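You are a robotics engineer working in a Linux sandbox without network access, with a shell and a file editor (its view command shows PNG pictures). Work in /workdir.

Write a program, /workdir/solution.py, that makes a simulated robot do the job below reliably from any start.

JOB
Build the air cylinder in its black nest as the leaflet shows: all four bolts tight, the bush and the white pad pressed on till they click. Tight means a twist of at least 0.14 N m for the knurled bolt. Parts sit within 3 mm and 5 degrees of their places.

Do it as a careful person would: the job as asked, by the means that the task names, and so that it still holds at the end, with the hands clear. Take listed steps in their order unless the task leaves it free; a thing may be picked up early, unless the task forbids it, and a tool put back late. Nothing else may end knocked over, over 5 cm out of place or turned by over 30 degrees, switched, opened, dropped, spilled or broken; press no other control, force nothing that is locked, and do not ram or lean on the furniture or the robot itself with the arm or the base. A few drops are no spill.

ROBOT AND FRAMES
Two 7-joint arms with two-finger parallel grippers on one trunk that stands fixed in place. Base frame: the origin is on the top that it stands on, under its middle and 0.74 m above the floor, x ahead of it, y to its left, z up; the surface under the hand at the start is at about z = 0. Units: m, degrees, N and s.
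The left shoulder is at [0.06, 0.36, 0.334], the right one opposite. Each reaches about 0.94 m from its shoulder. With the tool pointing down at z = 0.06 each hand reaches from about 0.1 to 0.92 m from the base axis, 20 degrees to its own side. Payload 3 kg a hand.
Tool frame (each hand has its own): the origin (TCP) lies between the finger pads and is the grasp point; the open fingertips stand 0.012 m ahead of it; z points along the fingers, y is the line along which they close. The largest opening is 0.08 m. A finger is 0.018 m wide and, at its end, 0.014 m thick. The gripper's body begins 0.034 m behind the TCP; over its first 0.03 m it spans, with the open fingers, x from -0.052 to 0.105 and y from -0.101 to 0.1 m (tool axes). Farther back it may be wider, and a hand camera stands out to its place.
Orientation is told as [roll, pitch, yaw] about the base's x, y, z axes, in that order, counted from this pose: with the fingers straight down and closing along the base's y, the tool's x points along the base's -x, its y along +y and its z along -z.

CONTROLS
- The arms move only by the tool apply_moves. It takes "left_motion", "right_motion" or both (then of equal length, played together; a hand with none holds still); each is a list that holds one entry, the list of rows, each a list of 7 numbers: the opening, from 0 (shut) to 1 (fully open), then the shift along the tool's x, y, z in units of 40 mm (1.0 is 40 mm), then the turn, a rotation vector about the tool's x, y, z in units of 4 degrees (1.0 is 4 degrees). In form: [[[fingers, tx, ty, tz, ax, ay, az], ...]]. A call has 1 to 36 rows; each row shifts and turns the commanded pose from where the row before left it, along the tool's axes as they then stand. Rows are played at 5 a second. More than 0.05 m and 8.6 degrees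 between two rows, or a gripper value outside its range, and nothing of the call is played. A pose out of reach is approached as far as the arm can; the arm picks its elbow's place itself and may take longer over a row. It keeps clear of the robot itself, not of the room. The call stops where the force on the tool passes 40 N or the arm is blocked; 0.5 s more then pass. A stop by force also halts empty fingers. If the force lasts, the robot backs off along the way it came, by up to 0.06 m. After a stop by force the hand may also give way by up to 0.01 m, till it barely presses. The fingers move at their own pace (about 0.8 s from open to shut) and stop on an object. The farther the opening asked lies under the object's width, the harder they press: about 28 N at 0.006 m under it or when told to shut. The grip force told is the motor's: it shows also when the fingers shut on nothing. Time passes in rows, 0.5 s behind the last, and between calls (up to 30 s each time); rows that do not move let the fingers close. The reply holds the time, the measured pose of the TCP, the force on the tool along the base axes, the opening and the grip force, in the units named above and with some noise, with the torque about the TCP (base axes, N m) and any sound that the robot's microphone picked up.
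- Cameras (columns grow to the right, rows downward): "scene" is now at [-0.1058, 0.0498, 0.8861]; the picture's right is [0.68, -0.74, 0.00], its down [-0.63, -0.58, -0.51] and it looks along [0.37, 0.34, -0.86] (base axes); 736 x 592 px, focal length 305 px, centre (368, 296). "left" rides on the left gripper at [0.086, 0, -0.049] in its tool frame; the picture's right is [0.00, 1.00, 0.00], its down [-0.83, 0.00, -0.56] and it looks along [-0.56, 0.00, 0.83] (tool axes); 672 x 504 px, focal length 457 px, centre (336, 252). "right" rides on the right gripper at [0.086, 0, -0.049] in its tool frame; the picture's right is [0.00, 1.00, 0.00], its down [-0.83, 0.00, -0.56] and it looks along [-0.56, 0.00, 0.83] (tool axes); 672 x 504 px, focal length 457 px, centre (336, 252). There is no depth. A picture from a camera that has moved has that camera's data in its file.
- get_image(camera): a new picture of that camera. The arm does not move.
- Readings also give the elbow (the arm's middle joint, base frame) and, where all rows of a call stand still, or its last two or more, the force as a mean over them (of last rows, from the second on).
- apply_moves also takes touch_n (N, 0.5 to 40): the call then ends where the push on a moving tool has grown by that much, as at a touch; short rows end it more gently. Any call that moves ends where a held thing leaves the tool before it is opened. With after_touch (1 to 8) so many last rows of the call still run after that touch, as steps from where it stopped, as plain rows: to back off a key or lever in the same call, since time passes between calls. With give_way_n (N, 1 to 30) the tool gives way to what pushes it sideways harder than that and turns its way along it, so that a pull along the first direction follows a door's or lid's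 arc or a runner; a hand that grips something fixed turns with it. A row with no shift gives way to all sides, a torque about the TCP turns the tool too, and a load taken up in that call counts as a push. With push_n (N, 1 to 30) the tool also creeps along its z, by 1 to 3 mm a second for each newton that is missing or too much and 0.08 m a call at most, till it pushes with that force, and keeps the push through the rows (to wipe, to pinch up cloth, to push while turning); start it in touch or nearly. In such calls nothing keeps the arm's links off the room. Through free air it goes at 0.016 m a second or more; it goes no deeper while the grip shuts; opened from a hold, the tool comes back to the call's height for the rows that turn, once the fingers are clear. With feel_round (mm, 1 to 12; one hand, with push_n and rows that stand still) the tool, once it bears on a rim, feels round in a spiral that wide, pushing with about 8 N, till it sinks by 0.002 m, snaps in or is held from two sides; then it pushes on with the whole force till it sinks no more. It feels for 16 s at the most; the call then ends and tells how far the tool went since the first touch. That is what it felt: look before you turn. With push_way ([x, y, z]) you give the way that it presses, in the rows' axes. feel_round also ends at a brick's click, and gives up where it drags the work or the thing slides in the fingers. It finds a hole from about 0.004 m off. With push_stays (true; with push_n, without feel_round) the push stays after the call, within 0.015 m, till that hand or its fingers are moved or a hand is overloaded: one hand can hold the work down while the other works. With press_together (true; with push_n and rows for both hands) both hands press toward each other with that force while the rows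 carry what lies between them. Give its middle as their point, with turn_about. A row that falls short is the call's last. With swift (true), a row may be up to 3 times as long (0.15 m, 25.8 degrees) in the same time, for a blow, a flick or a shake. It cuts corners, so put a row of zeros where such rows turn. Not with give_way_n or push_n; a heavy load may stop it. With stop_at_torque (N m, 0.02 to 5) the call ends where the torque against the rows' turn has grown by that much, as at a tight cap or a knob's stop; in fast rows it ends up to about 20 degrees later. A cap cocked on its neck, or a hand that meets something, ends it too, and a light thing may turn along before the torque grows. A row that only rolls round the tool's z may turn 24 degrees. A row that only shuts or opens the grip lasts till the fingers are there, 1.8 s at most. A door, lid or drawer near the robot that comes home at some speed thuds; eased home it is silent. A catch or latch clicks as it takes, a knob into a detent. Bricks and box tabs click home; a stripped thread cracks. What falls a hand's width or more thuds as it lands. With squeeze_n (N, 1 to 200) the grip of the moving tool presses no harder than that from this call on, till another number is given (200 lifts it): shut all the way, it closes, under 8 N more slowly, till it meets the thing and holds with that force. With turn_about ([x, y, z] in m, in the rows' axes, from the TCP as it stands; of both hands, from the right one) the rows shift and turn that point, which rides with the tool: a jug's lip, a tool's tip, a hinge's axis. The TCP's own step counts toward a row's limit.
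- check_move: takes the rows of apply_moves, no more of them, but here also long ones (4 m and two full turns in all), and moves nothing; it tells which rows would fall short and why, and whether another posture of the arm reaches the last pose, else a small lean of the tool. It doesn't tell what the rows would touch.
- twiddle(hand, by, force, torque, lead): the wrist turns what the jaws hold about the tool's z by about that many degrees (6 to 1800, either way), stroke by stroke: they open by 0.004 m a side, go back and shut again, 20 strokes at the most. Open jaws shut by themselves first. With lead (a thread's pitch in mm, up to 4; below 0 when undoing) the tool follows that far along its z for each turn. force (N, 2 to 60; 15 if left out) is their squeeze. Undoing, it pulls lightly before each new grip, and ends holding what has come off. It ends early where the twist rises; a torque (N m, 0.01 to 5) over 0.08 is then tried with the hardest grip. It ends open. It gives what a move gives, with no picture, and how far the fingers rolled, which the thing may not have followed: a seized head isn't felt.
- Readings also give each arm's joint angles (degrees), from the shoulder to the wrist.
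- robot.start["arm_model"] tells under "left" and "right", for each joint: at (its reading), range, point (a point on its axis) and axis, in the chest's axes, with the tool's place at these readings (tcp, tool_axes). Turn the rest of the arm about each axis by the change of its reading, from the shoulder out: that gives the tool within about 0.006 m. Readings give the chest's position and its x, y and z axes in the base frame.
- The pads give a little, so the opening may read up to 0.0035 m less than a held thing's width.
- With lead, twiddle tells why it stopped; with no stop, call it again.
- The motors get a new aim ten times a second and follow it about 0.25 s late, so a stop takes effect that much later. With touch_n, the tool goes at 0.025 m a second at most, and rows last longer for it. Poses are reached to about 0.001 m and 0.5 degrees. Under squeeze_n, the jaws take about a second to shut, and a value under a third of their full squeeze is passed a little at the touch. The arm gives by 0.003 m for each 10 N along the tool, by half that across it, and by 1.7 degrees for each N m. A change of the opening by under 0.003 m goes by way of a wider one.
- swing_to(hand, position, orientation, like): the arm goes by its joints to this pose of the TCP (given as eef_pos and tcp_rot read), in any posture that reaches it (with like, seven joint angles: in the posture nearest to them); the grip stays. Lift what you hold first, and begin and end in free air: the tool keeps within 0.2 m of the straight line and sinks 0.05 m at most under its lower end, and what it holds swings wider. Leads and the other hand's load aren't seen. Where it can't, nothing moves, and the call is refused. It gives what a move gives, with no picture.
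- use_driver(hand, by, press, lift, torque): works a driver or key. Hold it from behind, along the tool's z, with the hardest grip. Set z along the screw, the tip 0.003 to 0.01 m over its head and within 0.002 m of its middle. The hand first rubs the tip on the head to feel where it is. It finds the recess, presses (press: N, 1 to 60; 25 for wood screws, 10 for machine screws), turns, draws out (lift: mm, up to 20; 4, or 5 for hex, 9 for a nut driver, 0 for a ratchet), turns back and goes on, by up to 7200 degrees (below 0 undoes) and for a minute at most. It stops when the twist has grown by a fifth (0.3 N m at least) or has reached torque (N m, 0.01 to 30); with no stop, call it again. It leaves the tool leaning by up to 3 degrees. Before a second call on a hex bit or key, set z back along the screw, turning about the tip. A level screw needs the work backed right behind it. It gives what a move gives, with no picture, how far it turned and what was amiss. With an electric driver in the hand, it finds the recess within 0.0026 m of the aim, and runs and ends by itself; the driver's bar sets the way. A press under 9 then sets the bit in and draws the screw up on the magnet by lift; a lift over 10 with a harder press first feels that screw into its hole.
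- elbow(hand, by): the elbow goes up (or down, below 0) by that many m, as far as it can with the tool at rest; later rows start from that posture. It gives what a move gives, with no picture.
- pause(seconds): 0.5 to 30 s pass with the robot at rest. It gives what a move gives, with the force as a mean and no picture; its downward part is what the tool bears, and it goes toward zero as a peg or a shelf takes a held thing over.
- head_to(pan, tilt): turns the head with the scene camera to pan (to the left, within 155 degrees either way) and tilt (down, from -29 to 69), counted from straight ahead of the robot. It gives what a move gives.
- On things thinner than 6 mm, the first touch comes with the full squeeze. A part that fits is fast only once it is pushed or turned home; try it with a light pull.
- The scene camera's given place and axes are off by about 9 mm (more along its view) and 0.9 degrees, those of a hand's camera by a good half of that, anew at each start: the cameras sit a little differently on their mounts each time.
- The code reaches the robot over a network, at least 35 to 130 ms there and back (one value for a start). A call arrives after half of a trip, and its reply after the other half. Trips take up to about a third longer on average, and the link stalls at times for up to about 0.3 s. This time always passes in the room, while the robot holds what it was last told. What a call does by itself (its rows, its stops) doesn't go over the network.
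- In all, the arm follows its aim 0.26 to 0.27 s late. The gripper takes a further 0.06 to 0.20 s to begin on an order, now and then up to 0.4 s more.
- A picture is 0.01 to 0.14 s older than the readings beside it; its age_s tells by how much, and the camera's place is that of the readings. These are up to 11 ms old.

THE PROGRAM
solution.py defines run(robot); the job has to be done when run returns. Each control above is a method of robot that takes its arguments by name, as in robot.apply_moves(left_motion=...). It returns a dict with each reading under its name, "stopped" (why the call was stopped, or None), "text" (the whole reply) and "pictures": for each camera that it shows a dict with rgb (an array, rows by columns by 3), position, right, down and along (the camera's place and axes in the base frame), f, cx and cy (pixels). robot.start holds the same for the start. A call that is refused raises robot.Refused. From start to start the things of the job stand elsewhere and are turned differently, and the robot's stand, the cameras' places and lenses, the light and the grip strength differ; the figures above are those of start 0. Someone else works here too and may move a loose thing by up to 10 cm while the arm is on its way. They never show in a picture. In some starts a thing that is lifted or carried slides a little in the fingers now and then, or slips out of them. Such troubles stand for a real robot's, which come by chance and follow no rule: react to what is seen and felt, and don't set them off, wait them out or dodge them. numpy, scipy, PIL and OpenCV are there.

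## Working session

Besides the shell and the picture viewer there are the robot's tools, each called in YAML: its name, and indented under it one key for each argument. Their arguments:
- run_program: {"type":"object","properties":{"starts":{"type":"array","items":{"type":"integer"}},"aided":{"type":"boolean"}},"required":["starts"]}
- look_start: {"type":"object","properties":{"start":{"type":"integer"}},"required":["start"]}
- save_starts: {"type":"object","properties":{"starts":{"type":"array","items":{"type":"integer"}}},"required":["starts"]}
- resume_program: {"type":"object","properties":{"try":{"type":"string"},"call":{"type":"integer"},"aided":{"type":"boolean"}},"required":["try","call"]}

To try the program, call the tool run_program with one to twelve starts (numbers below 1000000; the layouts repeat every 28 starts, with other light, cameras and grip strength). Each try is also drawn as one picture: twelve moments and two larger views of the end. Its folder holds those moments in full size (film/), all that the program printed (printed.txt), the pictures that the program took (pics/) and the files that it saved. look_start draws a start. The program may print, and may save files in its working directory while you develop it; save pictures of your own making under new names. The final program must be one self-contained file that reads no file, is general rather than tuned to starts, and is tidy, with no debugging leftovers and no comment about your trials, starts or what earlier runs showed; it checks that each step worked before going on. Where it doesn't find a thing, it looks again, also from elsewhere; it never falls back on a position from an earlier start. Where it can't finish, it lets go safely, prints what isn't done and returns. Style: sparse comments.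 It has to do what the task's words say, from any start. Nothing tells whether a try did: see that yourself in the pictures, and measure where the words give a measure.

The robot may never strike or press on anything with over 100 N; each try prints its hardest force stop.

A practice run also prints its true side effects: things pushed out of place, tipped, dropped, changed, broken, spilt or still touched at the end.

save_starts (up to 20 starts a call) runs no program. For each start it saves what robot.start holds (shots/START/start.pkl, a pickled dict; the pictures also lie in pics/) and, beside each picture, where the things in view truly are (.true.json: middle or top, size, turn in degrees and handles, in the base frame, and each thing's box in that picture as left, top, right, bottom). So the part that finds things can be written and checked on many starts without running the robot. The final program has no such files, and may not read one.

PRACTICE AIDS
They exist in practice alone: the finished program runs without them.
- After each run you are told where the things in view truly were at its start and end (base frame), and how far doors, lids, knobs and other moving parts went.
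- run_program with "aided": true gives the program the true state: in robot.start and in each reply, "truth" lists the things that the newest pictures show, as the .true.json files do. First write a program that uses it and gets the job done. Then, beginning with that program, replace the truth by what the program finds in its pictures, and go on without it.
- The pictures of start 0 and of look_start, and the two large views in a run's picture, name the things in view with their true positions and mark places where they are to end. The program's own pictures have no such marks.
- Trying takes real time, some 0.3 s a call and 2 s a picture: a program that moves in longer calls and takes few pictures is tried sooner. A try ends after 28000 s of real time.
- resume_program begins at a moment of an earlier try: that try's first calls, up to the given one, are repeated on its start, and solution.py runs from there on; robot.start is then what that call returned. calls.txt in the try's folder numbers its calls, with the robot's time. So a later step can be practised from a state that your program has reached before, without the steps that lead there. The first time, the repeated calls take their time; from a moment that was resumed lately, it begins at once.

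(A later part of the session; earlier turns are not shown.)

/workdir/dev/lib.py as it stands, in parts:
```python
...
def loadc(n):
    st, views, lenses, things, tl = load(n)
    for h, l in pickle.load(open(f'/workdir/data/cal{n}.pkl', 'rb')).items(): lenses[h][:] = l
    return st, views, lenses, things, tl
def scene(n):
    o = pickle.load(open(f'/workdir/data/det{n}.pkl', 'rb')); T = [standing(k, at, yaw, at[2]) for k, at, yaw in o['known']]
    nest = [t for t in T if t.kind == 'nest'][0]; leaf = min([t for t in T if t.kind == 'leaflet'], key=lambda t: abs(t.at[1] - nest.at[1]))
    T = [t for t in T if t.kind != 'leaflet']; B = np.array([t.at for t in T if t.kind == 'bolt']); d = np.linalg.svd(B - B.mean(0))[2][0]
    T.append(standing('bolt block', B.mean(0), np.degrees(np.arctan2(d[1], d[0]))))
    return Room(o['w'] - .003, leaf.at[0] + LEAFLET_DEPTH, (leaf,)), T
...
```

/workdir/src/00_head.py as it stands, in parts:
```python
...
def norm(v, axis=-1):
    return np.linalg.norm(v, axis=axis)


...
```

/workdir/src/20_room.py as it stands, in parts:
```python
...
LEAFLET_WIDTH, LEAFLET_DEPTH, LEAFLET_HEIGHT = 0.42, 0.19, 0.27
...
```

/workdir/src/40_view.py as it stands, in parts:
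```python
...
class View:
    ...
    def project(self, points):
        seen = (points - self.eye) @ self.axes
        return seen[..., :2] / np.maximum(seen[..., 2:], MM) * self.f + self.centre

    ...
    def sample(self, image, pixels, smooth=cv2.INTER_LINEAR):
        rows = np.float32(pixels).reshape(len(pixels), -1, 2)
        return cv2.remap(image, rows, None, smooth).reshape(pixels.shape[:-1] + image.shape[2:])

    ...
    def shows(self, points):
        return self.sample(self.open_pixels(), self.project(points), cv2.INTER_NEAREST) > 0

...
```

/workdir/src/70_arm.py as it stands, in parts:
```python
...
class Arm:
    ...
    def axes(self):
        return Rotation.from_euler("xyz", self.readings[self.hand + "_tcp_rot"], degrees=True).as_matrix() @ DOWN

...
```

```bash
cd /workdir && cat src/60_plan.py src/70_arm.py
```

```text
# ---------------------------------------------------------------- choosing grips and postures

# How far below its top, in mm, the fingertips take each part, and how wide it is there.
HOLDS = {"rear head": (12, 58), "cushion ring": (5, 26), "barrel": (22, 38), "piston": (24, 10),
         "magnet ring": (7.5, 28), "spring": (16, 21.5), "front head": (12, 58), "bush": (8, 24),
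         "bolt": (14, 17.6), "wiper ring": (7.5, 20), "pad": (11, 22)}
PORT_HEIGHT, PORT_ROOM = 0.012, 0.007
FINGER_PLAY = 0.012
HOVER = 0.07
RELAY_COST, COST_LIMIT = 2.0, 30.0


@dataclass(eq=False)
class Grip:
    """A part as it sits in the tool frame."""
    held: Thing
    width: float
    cost: float

    def tool_for(self, thing, spin=0.0):
        axes = thing.axes @ rz(spin) @ self.held.axes.T
        return thing.at - axes @ self.held.at, axes


@cache
def grips(kind):
    """The ways to hold a part, the plainest first."""
    depth, width = MM * vec(HOLDS[kind])
    height, inset, found = SHAPES[kind].height, min(depth / 2, TIP), []
    for turn, pitch in itertools.product(range(0, 360, 90) if kind == "rear head" else [0], range(-60, 61, 6)):
        axes, over_port = tool_axes(turn, pitch), turn % 180 > 0
        corner = inset * np.cos(np.radians(pitch)) + 7.5 * MM * abs(np.sin(np.radians(pitch)))
        contact = max(min(height - depth + corner, height - 2.5 * MM), corner + 1.5 * MM)
        tip = PORT_HEIGHT * UP - PORT_ROOM * axes[:, 2] if over_port else contact * UP + inset * axes[:, 2]
        held = standing(kind, (0, 0)).in_tool(tip - TIP * axes[:, 2], axes)
        found.append(Grip(held, width, over_port + 0.4 * bool(pitch) + abs(pitch) / 20))
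    return sorted(found, key=lambda grip: grip.cost)


@dataclass(eq=False)
class Site:
    """Where a part is taken or put: the heights that the hand may come down from, the better first,
    the work that the fingers may come close to, and how far the wrist has to roll either way."""
    thing: Thing
    rises: tuple
    work: tuple = ()
    spins: tuple = ()
    roll: float = 0.0


@dataclass
class Stance:
    """A tool pose at a site, reached straight down from a posture that lies higher by the rise."""
    hand: str
    grip: Grip
    thing: Thing
    at: np.ndarray
    axes: np.ndarray
    rise: float
    posture: np.ndarray
    cost: float

    def gap(self, thing):
        """How near the arm comes to a thing."""
        balls = hand_balls(self.hand, self.grip.width + FINGER_PLAY)
        links = arm_balls(self.hand, lowered(self.hand, self.posture[None], self.rise)[-1, 0])
        centres, radii = np.vstack([placed(balls, self.at, self.axes), links]), np.r_[balls[:, 3], ARM_R]
        return (block_gaps(thing.blocks(), centres).min(-1) - radii).min()


def lowered(hand, q, drop):
    """The postures that an arm goes through as its tool sinks."""
    start, passed = tool_pose(hand, q)[0], [q]
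    for depth in np.linspace(0, drop, int(drop / 0.025) + 2)[1:]:
        for _ in range(2):
            J = jacobian(hand, q)
            error = np.pad(start - depth * UP - tool_pose(hand, q)[0], ((0, 0), (0, 3)))
            q = q + np.degrees(J.swapaxes(1, 2) @ np.linalg.solve(J @ J.swapaxes(1, 2) + 1e-5 * np.eye(6),
                                                                  error[..., None]))[..., 0]
        passed.append(q)
    return np.array(passed)


def strain(q):
    """A cost that grows near the joints' limits and away from the plain elbow-up posture."""
    room = np.minimum(q - np.maximum(Q_MIN, (-180, -180, -180, 34, -180, -180, -360)), Q_MAX - q)
    room = (room * (1, 1, 1, 1.6, 1, 1, 0.7)).min(-1)
    cost = 3 * np.clip(1 - room / 20, 0, 1) ** 2 + np.abs(q[..., 2]) / 90 + np.abs(q[..., 4]) / 150
    return np.where(room > 4, cost, np.inf)


def crowding(gap, enough):
    return np.where(gap >= 0, 2 * np.clip(1 - gap / enough, 0, 1) ** 2, np.inf)


def best_stance(hand, room, grip, site, limit=COST_LIMIT):
    """The cheapest stance with that grip; None if none is under the limit."""
    spins = site.spins or np.arange(0, 360, {"rear head": 360, "front head": 90}.get(site.thing.kind, 7.5))
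    ats, axes = grip.tool_for(site.thing, np.array(spins))
    usable = (np.abs(axes[:, 2, 1]) < 0.1) & (axes[:, 2, 2] < -0.45)
    ats, axes, best = ats[usable], axes[usable], None
    if not usable.any() or limit <= 0:
        return None
    balls = hand_balls(hand, grip.width + FINGER_PLAY)
    centres = placed(balls, ats, axes)
    close = np.min([centres[..., 2], *np.moveaxis(block_gaps(site.work, centres), -1, 0)], 0) - balls[:, 3]
    cramp = crowding(np.minimum(room.gap(centres, balls[:, 3]), close[:, balls[:, 2] < -0.035].min(1)) - 3 * MM, 0.015)
    cramp[close.min(1) < 0] = np.inf
    for (extra, rise), k in itertools.product(enumerate(site.rises), np.argsort(cramp)):
        cost = cramp[k] + 1.5 * extra
        q = postures(hand, ats[k] + rise * UP, axes[k], 3.0) if cost < limit else np.zeros((0, 7))
        q = q[cost + strain(q) + 0.2 < limit]
        if not len(q):
            continue
        passed = lowered(hand, q, rise)
        costs = cost + np.abs(np.diff(passed, axis=0)).max((0, 2)) / 20
        passed = np.array([passed[0], passed[len(passed) // 2],
                           *[passed[-1] + vec([0] * 6, roll) for roll in {site.roll, -site.roll}]])
        costs += strain(passed).max(0)
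        passed, costs = passed[:, costs < limit], costs[costs < limit]
        if len(costs):
            costs += crowding(room.spare(hand, passed).min(0), 0.025)
            if costs.min() < limit:
                limit = costs.min()
                best = Stance(hand, grip, site.thing, ats[k], axes[k], rise, passed[0, costs.argmin()], limit)
    return best


@dataclass
class Move:
    """One carry of a part. Its cost includes the carries that have to follow."""
    take: Stance
    put: Stance
    cost: float


class Planner:
    """Plans the moves of one part, in the rooms that the two arms have."""

    def __init__(self, rooms, work):
        self.rooms, self.work, self.known = rooms, work, {}

    def site(self, thing):
        low = HOLDS[thing.kind][0] * MM + 0.018
        return Site(thing, (HOVER,) if thing.kind == "bolt" else (HOVER, low), self.work)

    def stance(self, hand, grip, site, limit):
        stance, tried = self.known.get((hand, grip, site.thing), (None, 0))
        if not stance and limit > tried:
            stance = best_stance(hand, self.rooms[hand], grip, site, limit)
            self.known[hand, grip, site.thing] = stance, limit
        return stance if stance and stance.cost < limit else None

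    def direct(self, part, goal, limit=COST_LIMIT):
        best = None
        for grip, hand in itertools.product(grips(part.kind), HANDS):
            put = self.stance(hand, grip, goal, limit - grip.cost)
            take = put and self.stance(hand, grip, self.site(part), limit - grip.cost - put.cost)
            if take:
                limit = grip.cost + take.cost + put.cost
                best = Move(take, put, limit)
        return best

    def relay(self, part, spots, goal=None, limit=COST_LIMIT):
        """To the one of the free spots from which the goal is reached best."""
        lift, best = self.direct(part, self.site(part), 2 * (limit - RELAY_COST)), None
        for spot in spots if lift else ():
            cost = RELAY_COST + lift.cost / 2
            put = self.stance(lift.take.hand, lift.take.grip, self.site(spot), limit - cost)
            onward = put and goal and self.direct(spot, goal, limit - cost - put.cost)
            if onward or put and not goal:
                limit = cost + put.cost + (onward.cost if onward else 0)
                best = Move(lift.take, put, limit)
        return best


def free_spots(room, kind, ys, shun=()):
    """Some places on the table, well apart, with room for a part and the hand."""
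    points = grid((0.16, 0.47), ys, 0.01).reshape(-1, 1, 3)
    gap = replace(room, blocks=(*room.blocks, *ARM_FEET)).gap(points + 5 * MM * UP, SHAPES[kind].radius)
    merit = np.minimum(gap, 0.04) + 0.5 * np.minimum(room.gap(points + 0.1 * UP, 0), 0.13)
    merit[gap < 0.015] = 0
    for place in shun:
        merit[norm((points[:, 0] - place)[:, :2]) < 0.14] = 0
    spots = []
    while len(spots) < 8 and merit.max() > 0:
        spots.append(points[merit.argmax(), 0])
        merit[norm(points[:, 0] - spots[-1]) < 0.07] = 0
    yaws = {"rear head": range(0, 360, 30), "front head": range(0, 90, 30)}.get(kind, [0])
    return [standing(kind, spot, yaw) for spot in spots for yaw in yaws]


# ---------------------------------------------------------------- driving an arm

class Arm:
    """One arm with its gripper and camera. The readings are shared with the other arm."""

    def __init__(self, robot, hand, readings):
        self.robot, self.hand, self.readings = robot, hand, readings
        self.opening, self.held, self.lens = FULL_OPENING, None, np.zeros(6)
        self.aim, self.aim_axes, self.bias = self.at, self.axes, []

    @property
    def q(self):
        return vec(self.readings[self.hand + "_joint angles"])

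    @property
    def at(self):
        return vec(self.readings[self.hand + "_eef_pos"])

    @property
    def axes(self):
        return Rotation.from_euler("xyz", self.readings[self.hand + "_tcp_rot"], degrees=True).as_matrix() @ DOWN

    @property
    def width(self):
        return self.readings[self.hand + "_width"]

    @property
    def load(self):
        return self.held.carried(self.at, self.axes)

    def balls(self):
        return np.c_[arm_balls(self.hand, self.q), ARM_R]

    def call(self, control, **arguments):
        reply = getattr(self.robot, control)(**arguments)
        self.readings.update(reply)
        if reply["stopped"] or control == "twiddle" or "push_n" in arguments:
            self.aim = self.at
            if control != "apply_moves" or norm(turn_of(self.axes.T @ self.aim_axes)) > 1.5:
                self.aim_axes = self.axes
        if self.held and self.width < (HOLDS[self.held.kind][1] - 6) * MM:
            raise Dropped(f"the {self.held.kind} is not in the fingers")
        return reply

    def play(self, rows, **options):
        rows = [[float(self.opening / FULL_OPENING), *map(float, row)] for row in rows]
        return self.call("apply_moves", **{self.hand + "_motion": [rows]}, **options)

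    def go(self, at, axes=None, speed=0.1, **options):
        """Straight to a pose; tells whether the way was free."""
        axes = self.aim_axes if axes is None else axes
        shift, turn = (at - self.aim) @ self.aim_axes, turn_of(self.aim_axes.T @ axes)
        count = min(int(max(norm(shift) / speed * 5, norm(turn) / 6)) + 1, 36)
        self.aim, self.aim_axes = at, axes
        rows = [vec(shift @ turned(turn * k / count) / 0.04, turn / 4) / count for k in range(count)]
        return not self.play(rows, **options)["stopped"]

    def rise_to(self, z, speed=0.1):
        if z > self.aim[2]:
            self.go(vec(self.aim[:2], z), speed=speed)

    def push(self, force, seconds=1.0, **options):
        way = (-UP @ self.aim_axes).tolist()
        return self.play([np.zeros(6)] * int(5 * seconds), push_n=force, push_way=way, **options)

    def grip(self, opening, **options):
        self.opening = min(opening, FULL_OPENING)
        self.play([np.zeros(6)] * 2, **options)

    def swing(self, goal, room):
        """By a clear path of short joint moves to a posture."""
        fingers = [[0, side * (self.width / 2 + 9 * MM), z, 14 * MM] for side in (1, -1) for z in (0, -0.02)]
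        balls = np.vstack([PALM * vec(SIDE[self.hand], 1), fingers] + ([self.held.balls()[::2]] if self.held else []))

        def spare(q, margin):
            centres = placed(balls, *tool_pose(self.hand, q))
            gap = np.minimum(room.gap(centres, balls[:, 3]), (centres[..., 2] - balls[:, 3]).min(-1))
            return np.minimum(room.spare(self.hand, q), (gap - margin) * 0.015 / margin)

        path = (find_path(self.q, goal, partial(spare, margin=0.05), 120)
                or find_path(self.q, goal, partial(spare, margin=0.015), 900))
        if not path:
            raise Trouble(f"the {self.hand} arm finds no clear way")
        for start, node in zip([self.q, *path], path):
            elbow = link_frames(self.hand, between(start, node, 3))[0][:, 3]
            count = int(max(norm(np.diff(elbow, axis=0)).sum() / 0.07, np.abs(node - start).max() / 60)) + 1
            for q in np.linspace(start, node, count + 1)[1:]:
                self.stride(q)

    def stride(self, q):
        """To a posture nearby, in halves if the robot refuses the whole."""
        at, axes = tool_pose(self.hand, q)
        angles = Rotation.from_matrix(axes @ DOWN).as_euler("xyz", degrees=True)
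        try:
            reply = self.call("swing_to", hand=self.hand, position=at.tolist(), orientation=angles.tolist(),
                              like=q.tolist())
        except self.robot.Refused as refusal:
            if np.abs(q - self.q).max() < 8:
                raise Trouble(f"the {self.hand} arm does not go on") from refusal
            self.stride((self.q + q) / 2)
            self.stride(q)
            return
        if reply["stopped"]:
            raise Trouble(f"the {self.hand} arm was stopped on its way")
        self.aim, self.aim_axes = at, axes

    def picture(self, others):
        self.call("pause", seconds=0.5)
        picture = self.robot.get_image(camera=self.hand)["pictures"][self.hand]
        self.bias.append(picture["position"] - self.at - self.axes @ CAMERA_AT)
        picture = dict(picture, position=picture["position"] - np.median(self.bias, 0))
        return View(picture, self.lens, self.width, np.vstack([others, self.balls()[:len(BALL_R)]]))
```

```bash
cd /workdir && cat src/80_job.py
```

```text
# ---------------------------------------------------------------- the job

@dataclass
class Step:
    """A part, the built thing that it is aimed at, and heights of its foot in mm:
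    where it first meets the work, where the hand lets go, and where it ends."""
    kind: str
    guide: str
    meets: float
    release: float
    seat: float
    corner: int = None

    @property
    def name(self):
        return self.kind if self.corner is None else f"{self.kind} {self.corner + 1}"

    @property
    def offset(self):
        return np.zeros(3) if self.corner is None else vec(BOLT_HOLES[self.corner], 0) * MM


STEPS = [
    Step("rear head", "nest", 18, 8, 8),
    Step("cushion ring", "rear head", 30, 28.6, 22),
    Step("barrel", "rear head", 32, 26, 26),
    Step("piston", "barrel", 96, 32, 32),
    Step("magnet ring", "piston", 144, 110, 46),
    Step("spring", "piston", 144, 84, 55),
    Step("front head", "barrel", 144, 90, 90),
    Step("bush", "piston", 144, 100, 100),
    *[Step("bolt", "front head", 112, 24, 24, corner) for corner in range(4)],
    Step("wiper ring", "piston", 144, 132, 121),
    Step("pad", "piston", 144, 132, 132),
]
ATTEMPTS = 7


class Job:
    def __init__(self, robot):
        readings = dict(robot.start)
        self.arms = {hand: Arm(robot, hand, readings) for hand in HANDS}
        front = max((arm.balls() @ (1, 0, 0, 1)).max() for arm in self.arms.values())
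        self.base = Room(1.0, front + 0.02, blocks=(block((0.55, 0), LEAFLET_HEIGHT + 0.02, (0.3, 1)),))
        self.fixtures, self.loose, self.lost, self.built = [], [], [], {}

    # ------------------------------------------------------------ getting about and looking

    def others(self, *without):
        return [thing for thing in (*self.fixtures, *self.loose, *self.built.values()) if thing not in without]

    def other_arm(self, hand):
        return self.arms[HANDS[hand == "left"]]

    def room(self, hand, *without, other_posture=PARKED):
        balls = np.c_[arm_balls(self.other_arm(hand).hand, other_posture), ARM_R + 0.01]
        blocks = [part for thing in self.others(*without) for part in thing.blocks()]
        return replace(self.base, blocks=(*self.base.blocks, *blocks), balls=np.vstack([MAST, balls]))

    def swing(self, hand, posture):
        arm, other = self.arms[hand], self.other_arm(hand)
        if np.abs(other.q - PARKED).max() > 6:
            other.swing(PARKED, self.room(other.hand, other_posture=arm.q))
        arm.swing(posture, self.room(hand))

    def look(self, hand):
        """A picture. Parts that it shows to have left their places are noted as lost."""
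        arm = self.arms[hand]
        view = arm.picture(np.vstack([MAST, self.other_arm(hand).balls()]))
        for part in list(self.loose):
            if is_gone(part, view, self.others(part) + ([arm.load] if arm.held else [])):
                self.loose.remove(part)
                self.lost.append(part)
        return view

    def viewpoint(self, hand, eye, yaw, pitch):
        """The cost of bringing the camera to a place, and the posture for it."""
        room, axes = self.room(hand), tool_axes(yaw, pitch)
        at, balls = eye - axes @ CAMERA_AT, hand_balls(hand, FULL_OPENING)
        q = postures(hand, at, axes, 4.0)
        if not len(q) or room.gap(placed(balls, at, axes), balls[:, 3]) < 0.02:
            return np.inf, None
        cost = strain(q) + crowding(room.spare(hand, q), 0.02) + norm(q - self.arms[hand].q) / 90
        return cost.min(), q[cost.argmin()]

    def views_from(self, hand, places):
        """Pictures from those of the camera places (x, y, z, yaw, pitch) that the arm reaches."""
        views = []
        for *eye, yaw, pitch in places:
            cost, posture = self.viewpoint(hand, eye, yaw, pitch)
            if np.isfinite(cost):
                with suppress(Trouble):
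                    self.swing(hand, posture)
                    views.append(self.look(hand))
        return views

    def views_of(self, point, count=3, distance=0.34):
        """Pictures of a point from several sides."""
        places = [vec(point - distance * (tool_axes(yaw, pitch) @ CAMERA_AXES)[:, 2], yaw, pitch)
                  for yaw in range(-180, 180, 30) for pitch in (8, 34, 54)]
        views = []
        for _ in range(count):
            options = [(self.viewpoint(hand, place[:3], *place[3:])[0], hand, place) for hand in HANDS for place in places]
            _, hand, place = min(options, key=lambda option: option[0] + 1.5 * (self.arms[option[1]].at[2] > 0.6))
            self.arms[hand].grip(FULL_OPENING)
            views += self.views_from(hand, [place])
            places = [other for other in places if norm((other - place)[:3]) > 0.3 * distance]
        return views

    def survey(self):
        for arm in self.arms.values():
            arm.go(arm.at + vec(-0.3 * max(arm.at[0] - 0.4, 0), 0, 0.1))
        views = self.views_from("left", [(0.28, 0.32, 0.48, 0, 34)])
        self.base.left_wall = (self.arms["left"].balls() @ (0, 1, 0, 1)).max()
        for x, yaw, pitch in (0.34, -60, 5), (0.3, 20, 24), (0.25, 0, 34):
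            self.base.left_wall = wall = max(table_edge(views) - 0.01, self.base.left_wall)
            views += self.views_from("left", [(x, wall - 0.165, 0.45, yaw, pitch)])
        views += self.views_from("left", [(0.37, wall - 0.36, 0.44, 0, 44), (0.34, wall - 0.56, 0.42, 60, 5),
                                          (0.25, 0.12, 0.48, 0, 34)])
        views += self.views_from("right", [(0.3, -0.42, 0.5, 0, 34), (0.25, -0.1, 0.48, 0, 34),
                                           (0.32, 0.2, 0.48, 0, 34), (0.34, 0.22, 0.42, -40, 5),
                                           (0.39, 0.1, 0.44, 20, 44), (0.36, 0, 0.42, 70, 5)])
        calibrate(views, [arm.lens for arm in self.arms.values()])
        wall = table_edge(views) + 2 * MM
        nest = candidates("nest", views, (0.05, 0.6), (-0.3, wall))[0][1]
        leaflet = candidates("leaflet", views, (0.3, 0.65), (nest.at[1] - 0.35, wall))[0][1]
        self.base = Room(wall, leaflet.at[0] + LEAFLET_DEPTH, (leaflet,))
        self.built = {"nest": nest}
        for kind in list(LOOKS)[2:]:
            count = sum(step.kind == kind for step in STEPS)
            found = candidates(kind, views, (0.02, 0.62), (nest.at[1] - 0.52, wall), (leaflet,), self.others(),
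                               count + 2, BOLT_FOOT * (kind == "bolt"))
            self.loose += [pair[1] for pair in found[:count]]
        bolts = np.array([thing.at for thing in self.loose if thing.kind == "bolt"])
        row = np.linalg.svd(bolts - bolts.mean(0))[2][0]
        self.fixtures = [standing("bolt block", bolts.mean(0), np.degrees(np.arctan2(row[1], row[0])))]
        self.base.clutter = clutter_field(clutter_heights(views, replace(self.room("left"), balls=MAST)))

    def search(self, part):
        """Finds a lost part again."""
        views = []
        for distance, reach in (0.32, 0.14), (0.45, 0.3):
            views += self.views_of(part.middle * (1, 1, 0), 3, distance)
            xs, ys = part.middle[:2, None] + (-reach, reach)
            found = candidates(part.kind, views, xs, ys, self.base.leaflets, self.others(), 4,
                               BOLT_FOOT * (part.kind == "bolt"))
            if found and found[0][0] > 0.03:
                self.lost.remove(part)
                self.loose.append(found[0][1])
                return
        raise Trouble(f"the {part.kind} is nowhere to be seen")

    # ------------------------------------------------------------ planning

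    def place_of(self, step, height):
        guide, square = self.built[step.guide], self.built.get("rear head", self.built["nest"])
        return standing(step.kind, guide.top + guide.axes @ step.offset, square.yaw, height * MM)

    def work_site(self, thing, **options):
        work = [part for name, built in self.built.items() if built is not thing for part in built.blocks()]
        top = max(built.top[2] for built in self.built.values())
        return Site(thing, tuple(top - thing.at[2] + vec(0.035, 0.015)), work, **options)

    def plan(self, step):
        """The next move: the part to its place, or to a better spot, or a part that is in the way to a free one."""
        goal, nest = self.work_site(self.place_of(step, step.release)), self.built["nest"]

        def planner(*without):
            return Planner({hand: self.room(hand, *without, *self.built.values()) for hand in HANDS}, goal.work)

        def spots(part, *shun):
            room = replace(self.room("left", part), balls=MAST)
            return free_spots(room, part.kind, (nest.at[1] - 0.33, room.left_wall), shun)

        def best_move(part, limit, *without):
            ways = planner(part, *without)
            direct = ways.direct(part, goal, limit)
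            return ways.relay(part, spots(part), goal, direct.cost - 0.5 if direct else limit) or direct

        move = None
        for part in [part for part in self.loose if part.kind == step.kind]:
            move = best_move(part, move.cost if move else COST_LIMIT) or move
        ideal = best_move(part, move.cost - 5 if move else COST_LIMIT, *[t for t in self.loose if t.kind != "bolt"])
        for other in self.loose if ideal else ():
            if other.kind not in (step.kind, "bolt") and min(ideal.take.gap(other), ideal.put.gap(other)) < 0.012:
                move = planner(other).relay(other, spots(other, part.at, ideal.put.at)) or move
        if not move:
            raise Trouble(f"no arm gets at the {step.kind}")
        return move

    # ------------------------------------------------------------ handling

    def locate(self, thing, view, shift, others=()):
        """Corrects a standing thing's place from a view, if that shows it."""
        turn = 3 * thing.shape.bodies[0].half.any()
        seen, contrast = fit(thing, [view], level(shift, turn), [*self.others(thing), *others])
        if contrast > 0.24:
            thing.at, thing.axes = seen.at, seen.axes
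        return contrast > 0.24

    def take(self, stance):
        arm, part = self.arms[stance.hand], stance.thing
        planned = replace(part)
        arm.grip(FULL_OPENING)
        self.swing(arm.hand, stance.posture)
        low = min(HOLDS[part.kind][0] * MM + 0.012, stance.rise)
        for height, shift in (low, 4 * MM), (0, 2 * MM):
            view = self.look(arm.hand)
            if not self.lost and not self.locate(part, view, shift):
                self.loose.remove(part)
                self.lost.append(part)
            if self.lost:
                raise Trouble(f"the {self.lost[0].kind} is no longer where it was")
            turn = part.axes @ planned.axes.T
            at, axes = part.at + turn @ (stance.at - planned.at), turn @ stance.axes
            if not height:
                arm.opening = stance.grip.width + FINGER_PLAY
                arm.go(at + low * UP, axes)
            if not arm.go(at + height * UP, axes, touch_n=6) and arm.at[2] > at[2] + 1.5 * MM:
                raise Trouble(f"the hand met something above the {part.kind}")
        held = part.in_tool(arm.at, arm.axes)
        held.at[1] -= held.middle[1]
        arm.grip(0)
        self.loose.remove(part)
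        arm.held = held
        arm.go(at + stance.rise * UP, axes, speed=0.05)
        self.measure_held(arm, self.look(arm.hand))

    def measure_held(self, arm, view):
        held = arm.held.carried(view.tcp, view.tool)
        x, y, z = view.tool.T
        doubts = twists([2 * MM * x, 1 * MM * z, 0.7 * MM * y], [3 * y, 1 * x, 1 * z])[[0, 3, 1, 2, 4, 5]]
        doubts[:, :3] += np.cross(np.radians(doubts[:, 3:]), held.middle - view.tcp)
        held, contrast = fit(held, [view], doubts, self.others())
        arm.held = held.in_tool(view.tcp, view.tool)
        return held

    def pose_for(self, arm, goal):
        """The tool pose, near the present one, that has the held part at a goal."""
        held = arm.held.carried(arm.aim, arm.aim_axes)
        upright = Rotation.align_vectors(goal.axis, held.axis)[0].as_matrix()
        yaw = Thing(goal.kind, held.at, upright @ held.axes).yaw
        axes = rz(wrap(goal.yaw - yaw, 90) * goal.shape.bodies[0].half.any()) @ upright @ arm.aim_axes
        return goal.at - axes @ arm.held.at, axes

    def let_go(self, arm, height):
        part, arm.held = arm.load, None
        arm.grip(arm.width + 0.008)
        arm.rise_to(height)
        arm.grip(FULL_OPENING)
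        return part

    def set_down(self, stance):
        arm = self.arms[stance.hand]
        self.swing(arm.hand, stance.posture)
        self.measure_held(arm, self.look(arm.hand))
        at, axes = self.pose_for(arm, stance.thing)
        arm.go(at + 0.02 * UP, axes)
        arm.go(at - 6 * MM * UP, axes, speed=0.015, touch_n=3)
        self.let_go(arm, stance.at[2] + stance.rise)
        self.loose.append(stance.thing)
        self.locate(stance.thing, self.look(arm.hand), 4 * MM)

    def put(self, step, stance):
        arm = self.arms[stance.hand]
        self.swing(arm.hand, stance.posture)
        for above in (7, 4):
            view = self.look(arm.hand)
            self.locate(self.built[step.guide], view, 2 * MM, [self.measure_held(arm, view)])
            at, axes = self.pose_for(arm, self.place_of(step, step.meets + above))
            arm.go(vec(at[:2], max(arm.aim[2], at[2])), axes)
            arm.go(at, axes, speed=0.05)
        arm.go(at + (step.release - 6 * (step.release == step.seat) - step.meets - above) * MM * UP, axes, speed=0.02, touch_n=6)
        self.measure_held(arm, self.look(arm.hand))
        if step.release == step.seat:
            arm.push(10)
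        self.let_go(arm, stance.at[2] + stance.rise)
        self.built[step.name] = done = self.place_of(step, step.seat)
        view = self.look(arm.hand)
        fit(done, [view], twists([6 * MM * UP, *0.7 * MM * np.eye(3)[:2]]), self.others(done))
        if step.kind not in ("magnet ring", "spring"):
            self.locate(done, view, 1.5 * MM)

    def hover(self, site, grip):
        """Brings the better arm over a built part."""
        rooms = {hand: self.room(hand, *self.built.values()) for hand in HANDS}
        stances = [stance for hand in HANDS if (stance := best_stance(hand, rooms[hand], grip, site))]
        if not stances:
            raise Trouble(f"no arm gets at the {site.thing.kind}")
        stance = min(stances, key=lambda stance: stance.cost + (self.arms[stance.hand].at[2] > 0.6))
        self.swing(stance.hand, stance.posture)
        before = site.thing.top
        self.locate(site.thing, self.look(stance.hand), 1.5 * MM)
        stance.at += site.thing.top - before
        return self.arms[stance.hand], stance

    def press(self, step):
        part = self.built[step.name]
        opening = 0.013 * (step.kind != "pad")
        grip = Grip(standing(part.kind, (0, 0)).in_tool((part.shape.height + TIP + MM) * UP, DOWN), opening - FINGER_PLAY, 0)
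        arm, stance = self.hover(self.work_site(part), grip)
        arm.grip(opening)
        arm.go(stance.at - 4 * MM * UP, stance.axes, touch_n=5)
        for force in (10, 15, 20, 25, 30):
            arm.push(force)
        arm.rise_to(stance.at[2] + stance.rise)
        arm.grip(FULL_OPENING)
        self.look(arm.hand)

    def tighten(self, step):
        bolt = self.built[step.name]
        grip = Grip(standing("bolt", (0, 0)).in_tool((bolt.shape.height + TIP - 0.011) * UP, DOWN), 0.012, 0)
        across = np.degrees(np.arctan2(step.offset[1], step.offset[0]))
        site = replace(self.work_site(bolt, spins=(across, across + 180), roll=45), rises=(0.04, 0.025))
        arm, stance = self.hover(site, grip)
        arm.grip(0.026)
        arm.go(stance.at, stance.axes, touch_n=5)
        for by in (20, 40, 80, 160, 360, 720, 1800, 1800, 1800):
            reply = arm.call("twiddle", hand=arm.hand, by=by, force=15, torque=0.18, lead=1.0)
            print(reply["text"][:80], reply["text"][-300:]) if by == 20 or reply["stopped"] else 0
            self.look(arm.hand)
            if reply["stopped"]:
                break
        arm.rise_to(stance.at[2] + stance.rise)
        arm.grip(FULL_OPENING)

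    def retreat(self):
        """After a mishap: the hands go up, and a part that has left one is noted as lost."""
        for arm in self.arms.values():
            if arm.held:
                self.lost.append(arm.load)
                arm.held = None
            if arm.at[2] < 0.1:
                arm.rise_to(arm.at[2] + 0.04)

    def do(self, step):
        for _ in range(ATTEMPTS):
            try:
                while self.lost:
                    self.search(self.lost[0])
                move = self.plan(step)
                self.take(move.take)
                if move.put.thing.at[2] == 0:
                    self.set_down(move.put)
                    continue
                self.put(step, move.put)
                break
            except Trouble as trouble:
                print(f"{step.name}: {trouble}")
                self.retreat()
        else:
            raise Trouble(f"the {step.name} is not in place")
        if step.kind in ("bush", "pad"):
            self.press(step)
        if step.corner == 3:
            for bolt in STEPS[8:12]:
                self.tighten(bolt)


def run(robot):
    job = Job(robot)
    job.survey()
    for step in STEPS:
        job.do(step)
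```

```bash
cd /workdir && cat dev/hook.py dev/mk.sh dev/lg.sh dev/st.sh
```

```text
# ======== development hooks
import pickle, time, traceback, sys, os
np.set_printoptions(suppress=True, precision=1, linewidth=200)
_log = open('log.txt', 'w'); _rec = open('rec.pkl', 'wb'); _N = [0]; _V = [0]; _last = {}
def LOG(*a): print(*a, file=_log, flush=True)
def REC(*a): pickle.dump(a, _rec); _rec.flush()
def _t(t): return (t.kind, t.at.copy(), t.axes.copy())
def _s(t): return f'{t.kind} {t.at*1000} yaw {t.yaw:.1f} lean {np.degrees(t.axis[:2])}'
class Proxy:
    def __init__(s, r): s.r = r; s.start = r.start; s.Refused = r.Refused
    def __getattr__(s, name):
        def f(**k):
            _N[0] += 1
            try: rep = getattr(s.r, name)(**k)
            except s.r.Refused as e: LOG(_N[0], name, 'REFUSED', e, k.get('like') and np.round(k['like'])); raise
            h = k.get('hand') or k.get('camera') or ('left' if 'left_motion' in k else 'right' if 'right_motion' in k else None)
            if name == 'get_image': _last['truth'] = rep.get('truth'); return rep
            if not h: return rep
            std = ('stopped', 'text', 'clock', 'pictures', 'truth', 'chest', 'head pan', 'left', 'right')
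            extra = {a: b for a, b in rep.items() if not a.startswith(std)}
            q = np.array(rep[h + '_joint angles']); rows = k.pop(h + '_motion', None)
            arg = f"dq {np.abs(q - k['like']).max():.0f}" if name == 'swing_to' else str({a: np.round(b, 2).tolist() for a, b in k.items() if a != 'hand'})[1:-1]
            if rows: r = np.array(rows[0]); arg += f' o{r[-1,0]*80:.0f} d{r[:,1:4].sum(0)*40} r{r[:,4:].sum(0)*4}'
            LOG(f"  {_N[0]} {rep['clock']:.0f}s {name[:5]} {h[0]} {arg} -> {np.array(rep[h+'_eef_pos'])*1000} {np.array(rep[h+'_tcp_rot'])} F{np.array(rep[h+'_force'])} w{rep[h+'_width']*1000:.1f} q{q.round().astype(int)}", (rep['stopped'] or '')[:110], extra or '')
            return rep
        return f
_view0 = View.__init__
def _view(s, picture, lens, opening, balls):
    _view0(s, picture, lens, opening, balls); s.id = _N[0]
    REC('view', s.id, dict(picture, rgb=cv2.imencode('.png', s.rgb)[1]), lens.copy(), opening, balls, _last.get('truth'))
View.__init__ = _view
_fit0 = fit
def fit(thing, views, doubts, others=(), **k):
    r = _fit0(thing, views, doubts, others, **k)
    if len(views) < 5 and thing.kind != 'pads':
        REC('fit', _t(thing), [v.id for v in views], doubts, [_t(o) for o in others], _t(r[0]), r[1], sys._getframe(1).f_code.co_name)
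        tr = [t for t in _last.get('truth') or [] if t['name'].endswith(thing.kind)]
        tr = min(tr, key=lambda t: norm(t['centre'] - r[0].middle)) if tr else None
        LOG('fit', sys._getframe(1).f_code.co_name, [v.id for v in views], _s(r[0]), 'moved', (r[0].at - thing.at) * 1000, f'c {r[1]:.2f}', f"TRUE {np.array(tr['centre'])*1000} z{tr['foot_top_z']} yaw {tr['yaw']} tilt {tr['tilt']}" if tr else '')
    return r
def _trace(name):
    f0 = getattr(Job, name)
    def f(s, *a, **k):
        LOG('>>', name, *[_s(x) if isinstance(x, Thing) else f'stance {x.thing.kind} {x.hand} rise {x.rise*1000:.0f} {x.at*1000} {Rotation.from_matrix(x.axes @ DOWN).as_euler("xyz", degrees=True)} q{x.posture.round()} cost {x.cost:.1f}' if isinstance(x, Stance) else x.name if isinstance(x, Step) else x if isinstance(x, str) else '' for x in a])
        try: return f0(s, *a, **k)
        except Trouble as e: LOG('!! TROUBLE in', name, e); raise
    setattr(Job, name, f)
for _n in ('take', 'put', 'set_down', 'tighten', 'search', 'press', 'verify', 'drag', 'nudge'):
    if hasattr(Job, _n): _trace(_n)
def _dump(job):
    b = job.base
    return dict(base=(b.left_wall, b.front_wall, [_t(l) for l in b.leaflets], np.float16(b.clutter)), lists={k: [_t(t) for t in getattr(job, k)] for k in ('fixtures', 'loose', 'lost')}, built={k: _t(t) for k, t in job.built.items()},
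                arms={h: (a.lens, a.bias, a.opening) for h, a in job.arms.items()}, calls=_N[0])
_do0, _survey0, _run0 = Job.do, Job.survey, run
def _do(s, step):
    k = STEPS.index(step)
    if k < _last.get('from', 0): return
    pickle.dump(_dump(s), open(f'state{k}.pkl', 'wb')); LOG(f'==== step {k} {step.kind} after call {_N[0]} real {time.time() - _last["t0"]:.0f} cpu {time.process_time():.0f}')
    if k > UNTIL: raise SystemExit
    return _do0(s, step)
def _survey(s):
    if not RESUME:
        _survey0(s); REC('lens', {h: a.lens for h, a in s.arms.items()}); LOG('lens', *[a.lens * [1e3, 1e3, 1e3, 10, 10, 10] for a in s.arms.values()]); return
    d = pickle.load(open(f'/workdir/runs/{RESUME[0]}/state{RESUME[1]}.pkl', 'rb')); _last['from'] = RESUME[1]; _N[0] = d['calls']
    b = d['base']; s.base = Room(b[0], b[1], tuple(Thing(*l) for l in b[2]), clutter=np.float32(b[3])); s.built = {k: Thing(*t) for k, t in d['built'].items()}
    for k, l in d['lists'].items(): setattr(s, k, [Thing(*t) for t in l])
    for h, a in s.arms.items(): a.lens, a.bias, a.opening = d['arms'][h]
Job.do, Job.survey = _do, _survey
def run(robot):
    _last['t0'] = time.time()
    try: _run0(Proxy(robot))
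    except SystemExit: pass
    except Exception: LOG(traceback.format_exc()); print(traceback.format_exc()[-300:])
    LOG('END real', time.time() - _last['t0'])

_go0 = Arm.go
def _go(s, at, axes=None, **k):
    r = _go0(s, at, axes, **k)
    LOG('    err', (s.at - at) * 1000, turn_of(s.axes @ s.aim_axes.T), *(['foot', s.load.at * 1000] if s.held else []))
    return r
Arm.go = _go
#!/bin/bash
# mk.sh [until] [resume_dir step] ; mk.sh final
cd /workdir
if [ "$1" = final ]; then cat src/*.py > solution.py; else
{ cat src/*.py dev/hook.py; echo "UNTIL = ${1:-99}"; if [ -n "$2" ]; then echo "RESUME = ('$2', $3)"; else echo "RESUME = None"; fi; [ -n "$4" ] && cat $4; } > solution.py; fi
python -m pyflakes solution.py 2>/dev/null | grep -v -E "redefinition|os'"; python -m py_compile solution.py
#!/bin/bash
# lg.sh rundir regex [width]
grep -E "$2" /workdir/runs/$1/log.txt | sed -E -e 's/"(left|right) joints allow[^]]*\],? ?//' -e 's/\{\}//' -e 's/  */ /g' -e 's/\[ /[/g' -e 's/\. /  /g' -e 's/\.\]/]/g' -e 's/  */ /g' -e 's/ \]/]/g' -e 's/ r\[[^]]*\]//' -e "s/, 'push_way': \[[^]]*\]//" -e 's/stopped in row ([0-9]+) \([a-z ]*\): the force on the tool changed[^{]*/TOUCH /' -e 's/ lean \[0 0\]//' -e "s/'//g" | { if [ -z "$Q" ]; then sed -E 's/( w[0-9.]+) q\[[^]]*\]/\1/'; else cat; fi; } | cut -c1-${3:-220}
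#!/bin/bash
# st.sh rundir from to [exclude regex] [width]
sed -n "/==== step $2 /,/==== step $3 /p" /workdir/runs/$1/log.txt | grep -v -E "pause|swing [lr] dq${4:+|$4}" | sed -E -e 's/\{\}//' -e 's/  */ /g' -e 's/\[ /[/g' -e 's/\. /  /g' -e 's/\.\]/]/g' -e 's/  */ /g' -e 's/ \]/]/g' -e 's/ r\[[^]]*\]//' -e "s/, 'push_way': \[[^]]*\]//" -e 's/stopped in row ([0-9]+) \([a-z ]*\): the force on the tool changed[^{]*/TOUCH /' -e 's/ lean \[0 0\]//' -e "s/'//g" -e 's/ [0-9]+s / /' -e 's/-0([] ])/0\1/g' -e 's/ d\[0 0 0\]//' | { if [ -z "$Q" ]; then sed -E 's/( w[0-9.]+) q\[[^]]*\]/\1/'; else cat; fi; } | cut -c1-${5:-200}
```

```bash
cd /workdir && ls runs | tail -20; ls runs/018_start121 | head -30; ls start0/pics; cat start0/pics/000_scene.true.json 2>/dev/null | head -c 3000; cat dev/show.py dev/lib.py
```

```text
014_start123
014_start124
015_start123
015_start125
015_start126
015_start127
015_start128
015_start129
015_start130
015_start132
015_start133
015_start134
015_start135
015_start136
016_start137
016_start139
017_start112
017_start121
018_start121
019_start112
calls.txt
film
film.png
log.txt
pics
printed.txt
rec.pkl
solution.py
state0.pkl
state1.pkl
state2.pkl
state3.pkl
state4.pkl
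state5.pkl
000_left.json
000_left.png
000_right.json
000_right.png
000_scene.json
000_scene.png
# show.py run id[:kind] ... : overlays of the fits (result) ; env G=1 shows the guess instead
exec(open('/workdir/dev/lib.py').read()); import os
V,F,L=rec(sys.argv[1]); ims=[]; S=int(os.environ.get('S',400))
for a in sys.argv[2:]:
    i,_,k=a.partition(':'); i=int(i)
    if k=='full': ims.append(label(cv2.resize(np.pad(np.uint8(255*(V[i].rgb/255)**.7)[::-1,::-1],((84,84),(0,0),(0,0))),(S,S),interpolation=cv2.INTER_AREA),i)); continue
    f=[f for f in F if i in f['ids'] and f['thing'].kind.startswith(k)][0]
    ims.append(label(crop(V[i],[f['thing'] if os.environ.get('G') else f['res']],f['others'],size=S,pad=float(os.environ.get('P',1.3))),f"{i} {f['caller']} {f['c']:.2f}"))
sheet(ims,int(os.environ.get('C',4)))
import glob, pickle, time, sys
for _f in sorted(glob.glob('/workdir/src/*.py')): exec(compile(open(_f).read(), _f, 'exec'))
np.set_printoptions(suppress=True, precision=2, linewidth=170)
NAMES = {'cylinder barrel': 'barrel', 'return spring': 'spring', 'guide bush': 'bush', 'knurled bolt': 'bolt', 'clamp pad': 'pad'}
def rot_of(r, h): return Rotation.from_euler('xyz', r[h + '_tcp_rot'], degrees=True).as_matrix() @ DOWN
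_a = np.radians(34.09)
MOUNT0 = np.array([[0, 1, 0], [-np.cos(_a), 0, -np.sin(_a)], [-np.sin(_a), 0, np.cos(_a)]]).T
def truth_things(tl):
    out = []
    for t in tl:
        k = NAMES.get(t['name'], t['name'])
        if k not in SHAPES: continue
        c = np.array(t['centre']); yaw = t['yaw']
        if k == 'rear head': yaw = yaw + 90; c = c + rz(yaw) @ vec(.0075, 0, 0)
        th = standing(k, c, yaw, t['foot_top_z'][0])
        if not any(o.kind == k and norm(o.at - th.at) < .01 for o in out): out.append(th)
    return out
def load(n):
    st, S = pickle.load(open(f'/workdir/data/s{n}.pkl', 'rb'))
    lenses = {h: np.zeros(6) for h in HANDS}; views = []; tl = list(st['truth'])
    for h, p, t, r in S:
        o = HANDS[h == 'left']
        balls = np.vstack([MAST, np.c_[arm_balls(h, np.array(r[h + '_joint angles'])), ARM_R][:len(BALL_R)], np.c_[arm_balls(o, PARKED), ARM_R]])
        v = View(p, lenses[h], r[h + '_width'], balls); v.hand = h; views.append(v); tl += t
    for h in HANDS:
        b = np.mean([v.tcp - r[h + '_eef_pos'] for v, (g, p, t, r) in zip(views, S) if g == h], 0)
        for v in views:
            if v.hand == h: v.tcp -= b; v.given_at -= b
    return st, views, lenses, truth_things(tl), tl
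def crop(view, things, others=(), size=400, pad=1.3, draw=True, centre=None, half=None, gam=.6):
    c = view.project(things[0].middle if centre is None else centre); h = (half or things[0].size * pad) * view.f / ((things[0].middle - view.eye) @ view.axes[:, 2])
    g = np.linspace(-h, h, size); uv = np.stack(np.meshgrid(c[0] - g, c[1] - g), -1)
    im = view.sample(view.rgb, uv, cv2.INTER_CUBIC); im = np.uint8(255 * (im / 255) ** gam)
    if draw:
        for t in things:
            for p in (c + h - Edges(t, view, [o for o in [*others, *things] if o is not t], 0).pixels) / (2 * h) * (size - 1):
                cv2.circle(im, tuple(np.int32(p * 16)), 12, (255, 0, 255), -1, cv2.LINE_AA, 4)
    return im
def sheet(ims, cols, out='/tmp/a.png'):
    ims = list(ims) + [0 * ims[0]] * (-len(ims) % cols)
    cv2.imwrite(out, np.vstack([np.hstack(ims[i:i + cols]) for i in range(0, len(ims), cols)])[..., ::-1])
def label(im, s):
    im = np.ascontiguousarray(im); cv2.putText(im, str(s), (3, 12), 0, .42, (255, 255, 0), 1); return im
def loadc(n):
    st, views, lenses, things, tl = load(n)
    for h, l in pickle.load(open(f'/workdir/data/cal{n}.pkl', 'rb')).items(): lenses[h][:] = l
    return st, views, lenses, things, tl
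def scene(n):
    o = pickle.load(open(f'/workdir/data/det{n}.pkl', 'rb')); T = [standing(k, at, yaw, at[2]) for k, at, yaw in o['known']]
    nest = [t for t in T if t.kind == 'nest'][0]; leaf = min([t for t in T if t.kind == 'leaflet'], key=lambda t: abs(t.at[1] - nest.at[1]))
    T = [t for t in T if t.kind != 'leaflet']; B = np.array([t.at for t in T if t.kind == 'bolt']); d = np.linalg.svd(B - B.mean(0))[2][0]
    T.append(standing('bolt block', B.mean(0), np.degrees(np.arctan2(d[1], d[0]))))
    return Room(o['w'] - .003, leaf.at[0] + LEAFLET_DEPTH, (leaf,)), T
assert np.allclose(MOUNT0, CAMERA_AXES)
def rec(run):
    V, F, L = {}, [], None
    f = open(f'/workdir/runs/{run}/rec.pkl', 'rb')
    while True:
        try: a = pickle.load(f)
        except Exception: break
        if a[0] == 'view': V[a[1]] = a
        elif a[0] == 'fit': F.append(dict(thing=Thing(*a[1]), ids=a[2], doubts=a[3], others=[Thing(*o) for o in a[4]], res=Thing(*a[5]), c=a[6], caller=a[7]))
        elif a[0] == 'lens': L = a[1]
    class Lazy(dict):
        def __missing__(s, i):
            a = V[i]; v = View(dict(a[2], rgb=cv2.imdecode(a[2]['rgb'], 1)), a[3], a[4], a[5]); v.id = i; v.truth = a[6]; s[i] = v; return v
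    Z = Lazy(); Z.ids = list(V); Z.raw = V
    return Z, F, L
def topmap(base, T, title='', balls=None, S=800, y1=None):
    y1 = y1 or base.left_wall + .04
    P = grid((-.08, .6), (y1 - .78, y1), 1 / S)[::-1, ::-1]; im = np.full(P.shape, 235, np.uint8)
    im[P[..., 1] > base.left_wall] = (60, 110, 60)
    im[replace(base, left_wall=9, clutter=None, blocks=(), balls=()).gap(P[..., None, :], 0) < 0] = (200, 200, 255)
    if base.clutter is not None: im[Room(9, 9, clutter=base.clutter, balls=()).gap(P[..., None, :], 0) < 0] = (255, 200, 200)
    im[block_gaps(ARM_FEET, P).min(-1) < 0] = 170
    px = lambda p: (int((y1 - p[1]) * S), int((.6 - p[0]) * S))
    for t in sorted(T, key=lambda t: t.top[2]):
        im[block_gaps(t.blocks(), P).min(-1) < 0] = (int(min(255, t.top[2] * 2000)), 60, 160)
    for t in T:
        if 'bolt' not in t.kind: cv2.putText(im, t.kind[:4], (px(t.at)[0] - 12, px(t.at)[1] - int(t.shape.radius * S * .8) - 3), 0, .4, (0, 0, 0), 1)
    for b in balls if balls is not None else (): cv2.circle(im, px(b), int(b[3] * S), (0, 150, 0), 1)
    cv2.putText(im, str(title), (40, 20), 0, .6, (0, 0, 0), 2); return im
def scenec(n):
    base, T = scene(n); base.clutter = clutter_field(pickle.load(open(f'/workdir/data/H{n}.pkl', 'rb'))); return base, T
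```

View /workdir/start0/pics/000_scene.png

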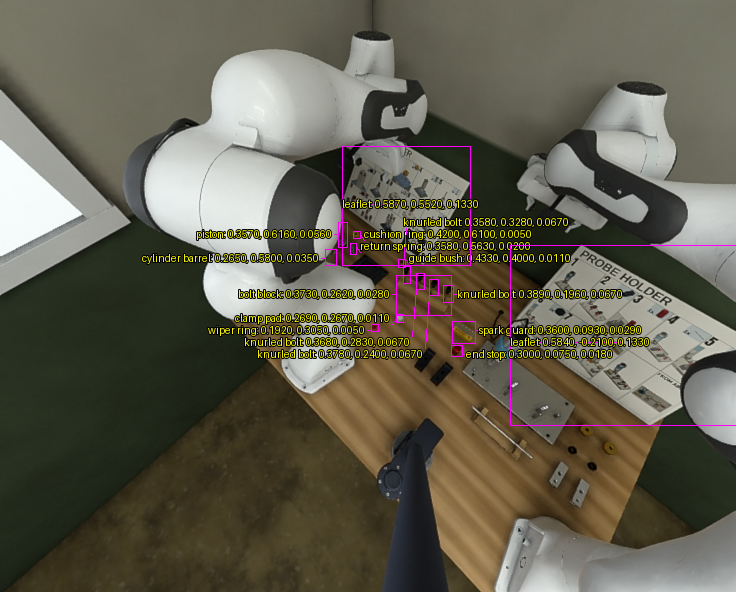

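```bash
cd /workdir && ls runs | head -20; ls data | head -50; ls /tmp/*.png; ls *.png dev/*.png 2>/dev/null
```

```text
002_start1
004_start0
005_start0
005_start28
006_start1
006_start6
007_start6
008_start26
009_start24
010_start26
011_start26
012_start24
012_start26
013_start112
013_start131
013_start138
014_start113
014_start114
014_start115
014_start116
H0.pkl
H1.pkl
H10.pkl
H11.pkl
H12.pkl
H13.pkl
H14.pkl
H15.pkl
H16.pkl
H17.pkl
H18.pkl
H19.pkl
H2.pkl
H20.pkl
H21.pkl
H22.pkl
H23.pkl
H24.pkl
H25.pkl
H26.pkl
H27.pkl
H3.pkl
H4.pkl
H5.pkl
H6.pkl
H7.pkl
H8.pkl
H9.pkl
ba0.pkl
ba1.pkl
ba10.pkl
ba11.pkl
ba12.pkl
ba13.pkl
ba14.pkl
ba15.pkl
ba16.pkl
ba17.pkl
ba18.pkl
ba19.pkl
ba2.pkl
ba20.pkl
ba21.pkl
ba22.pkl
ba23.pkl
ba24.pkl
ba25.pkl
ba26.pkl
ba27.pkl
ba3.pkl
/tmp/a.png
/tmp/b.png
/tmp/c.png
/tmp/pnest.png
/tmp/prear.png
```

```bash
cd /workdir && cat > /tmp/leaf.py <<'E'
exec(open('/workdir/dev/lib.py').read())
best=None
for n in (0,1,6,9,12,24):
    st,views,lenses,things,tl=loadc(n)
    base,T=scene(n); L=base.leaflets[0]
    u,v=np.meshgrid(np.linspace(1,0,900),np.linspace(.5,-.5,1150),indexing='ij')
    P=L.at+np.stack([u*LEAFLET_DEPTH,v*LEAFLET_WIDTH,u*LEAFLET_HEIGHT],-1)@L.axes.T
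    for w in views:
        s=w.shows(P[::30,::30].reshape(-1,3)).mean(); d=norm(w.eye-P[450,575])
        a=cv2.contourArea(np.float32(w.project(P[[0,0,-1,-1],[0,-1,-1,0]])))
        if s>.95 and (not best or a>best[0]): best=(a,w,P,n)
a,w,P,n=best; print(a,n)
cv2.imwrite('/workdir/dev/leaflet.png',w.sample(w.rgb,w.project(P),cv2.INTER_CUBIC)[...,::-1])
E
OMP_NUM_THREADS=1 python /tmp/leaf.py; ls runs/002_start1/pics | head -30
```

```text
000_left.json
000_left.png
000_right.json
000_right.png
000_scene.json
000_scene.pngTraceback (most recent call last):
  File "/tmp/leaf.py", line 12, in <module>
    a,w,P,n=best; print(a,n)
    ^^^^^^^
TypeError: cannot unpack non-iterable NoneType object
```

View /workdir/dev/leaflet.png

```text
The path /workdir/dev/leaflet.png does not exist. Please provide a valid path.
```

```bash
cd /workdir && sed -i 's/if s>.95 and (not best or a>best\[0\]): best=(a,w,P,n)/if (not best or s**3\/d>best[0]): best=(s**3\/d,w,P,n)/' /tmp/leaf.py && OMP_NUM_THREADS=1 python /tmp/leaf.py
```

```text
0.4591015426100774 1
```

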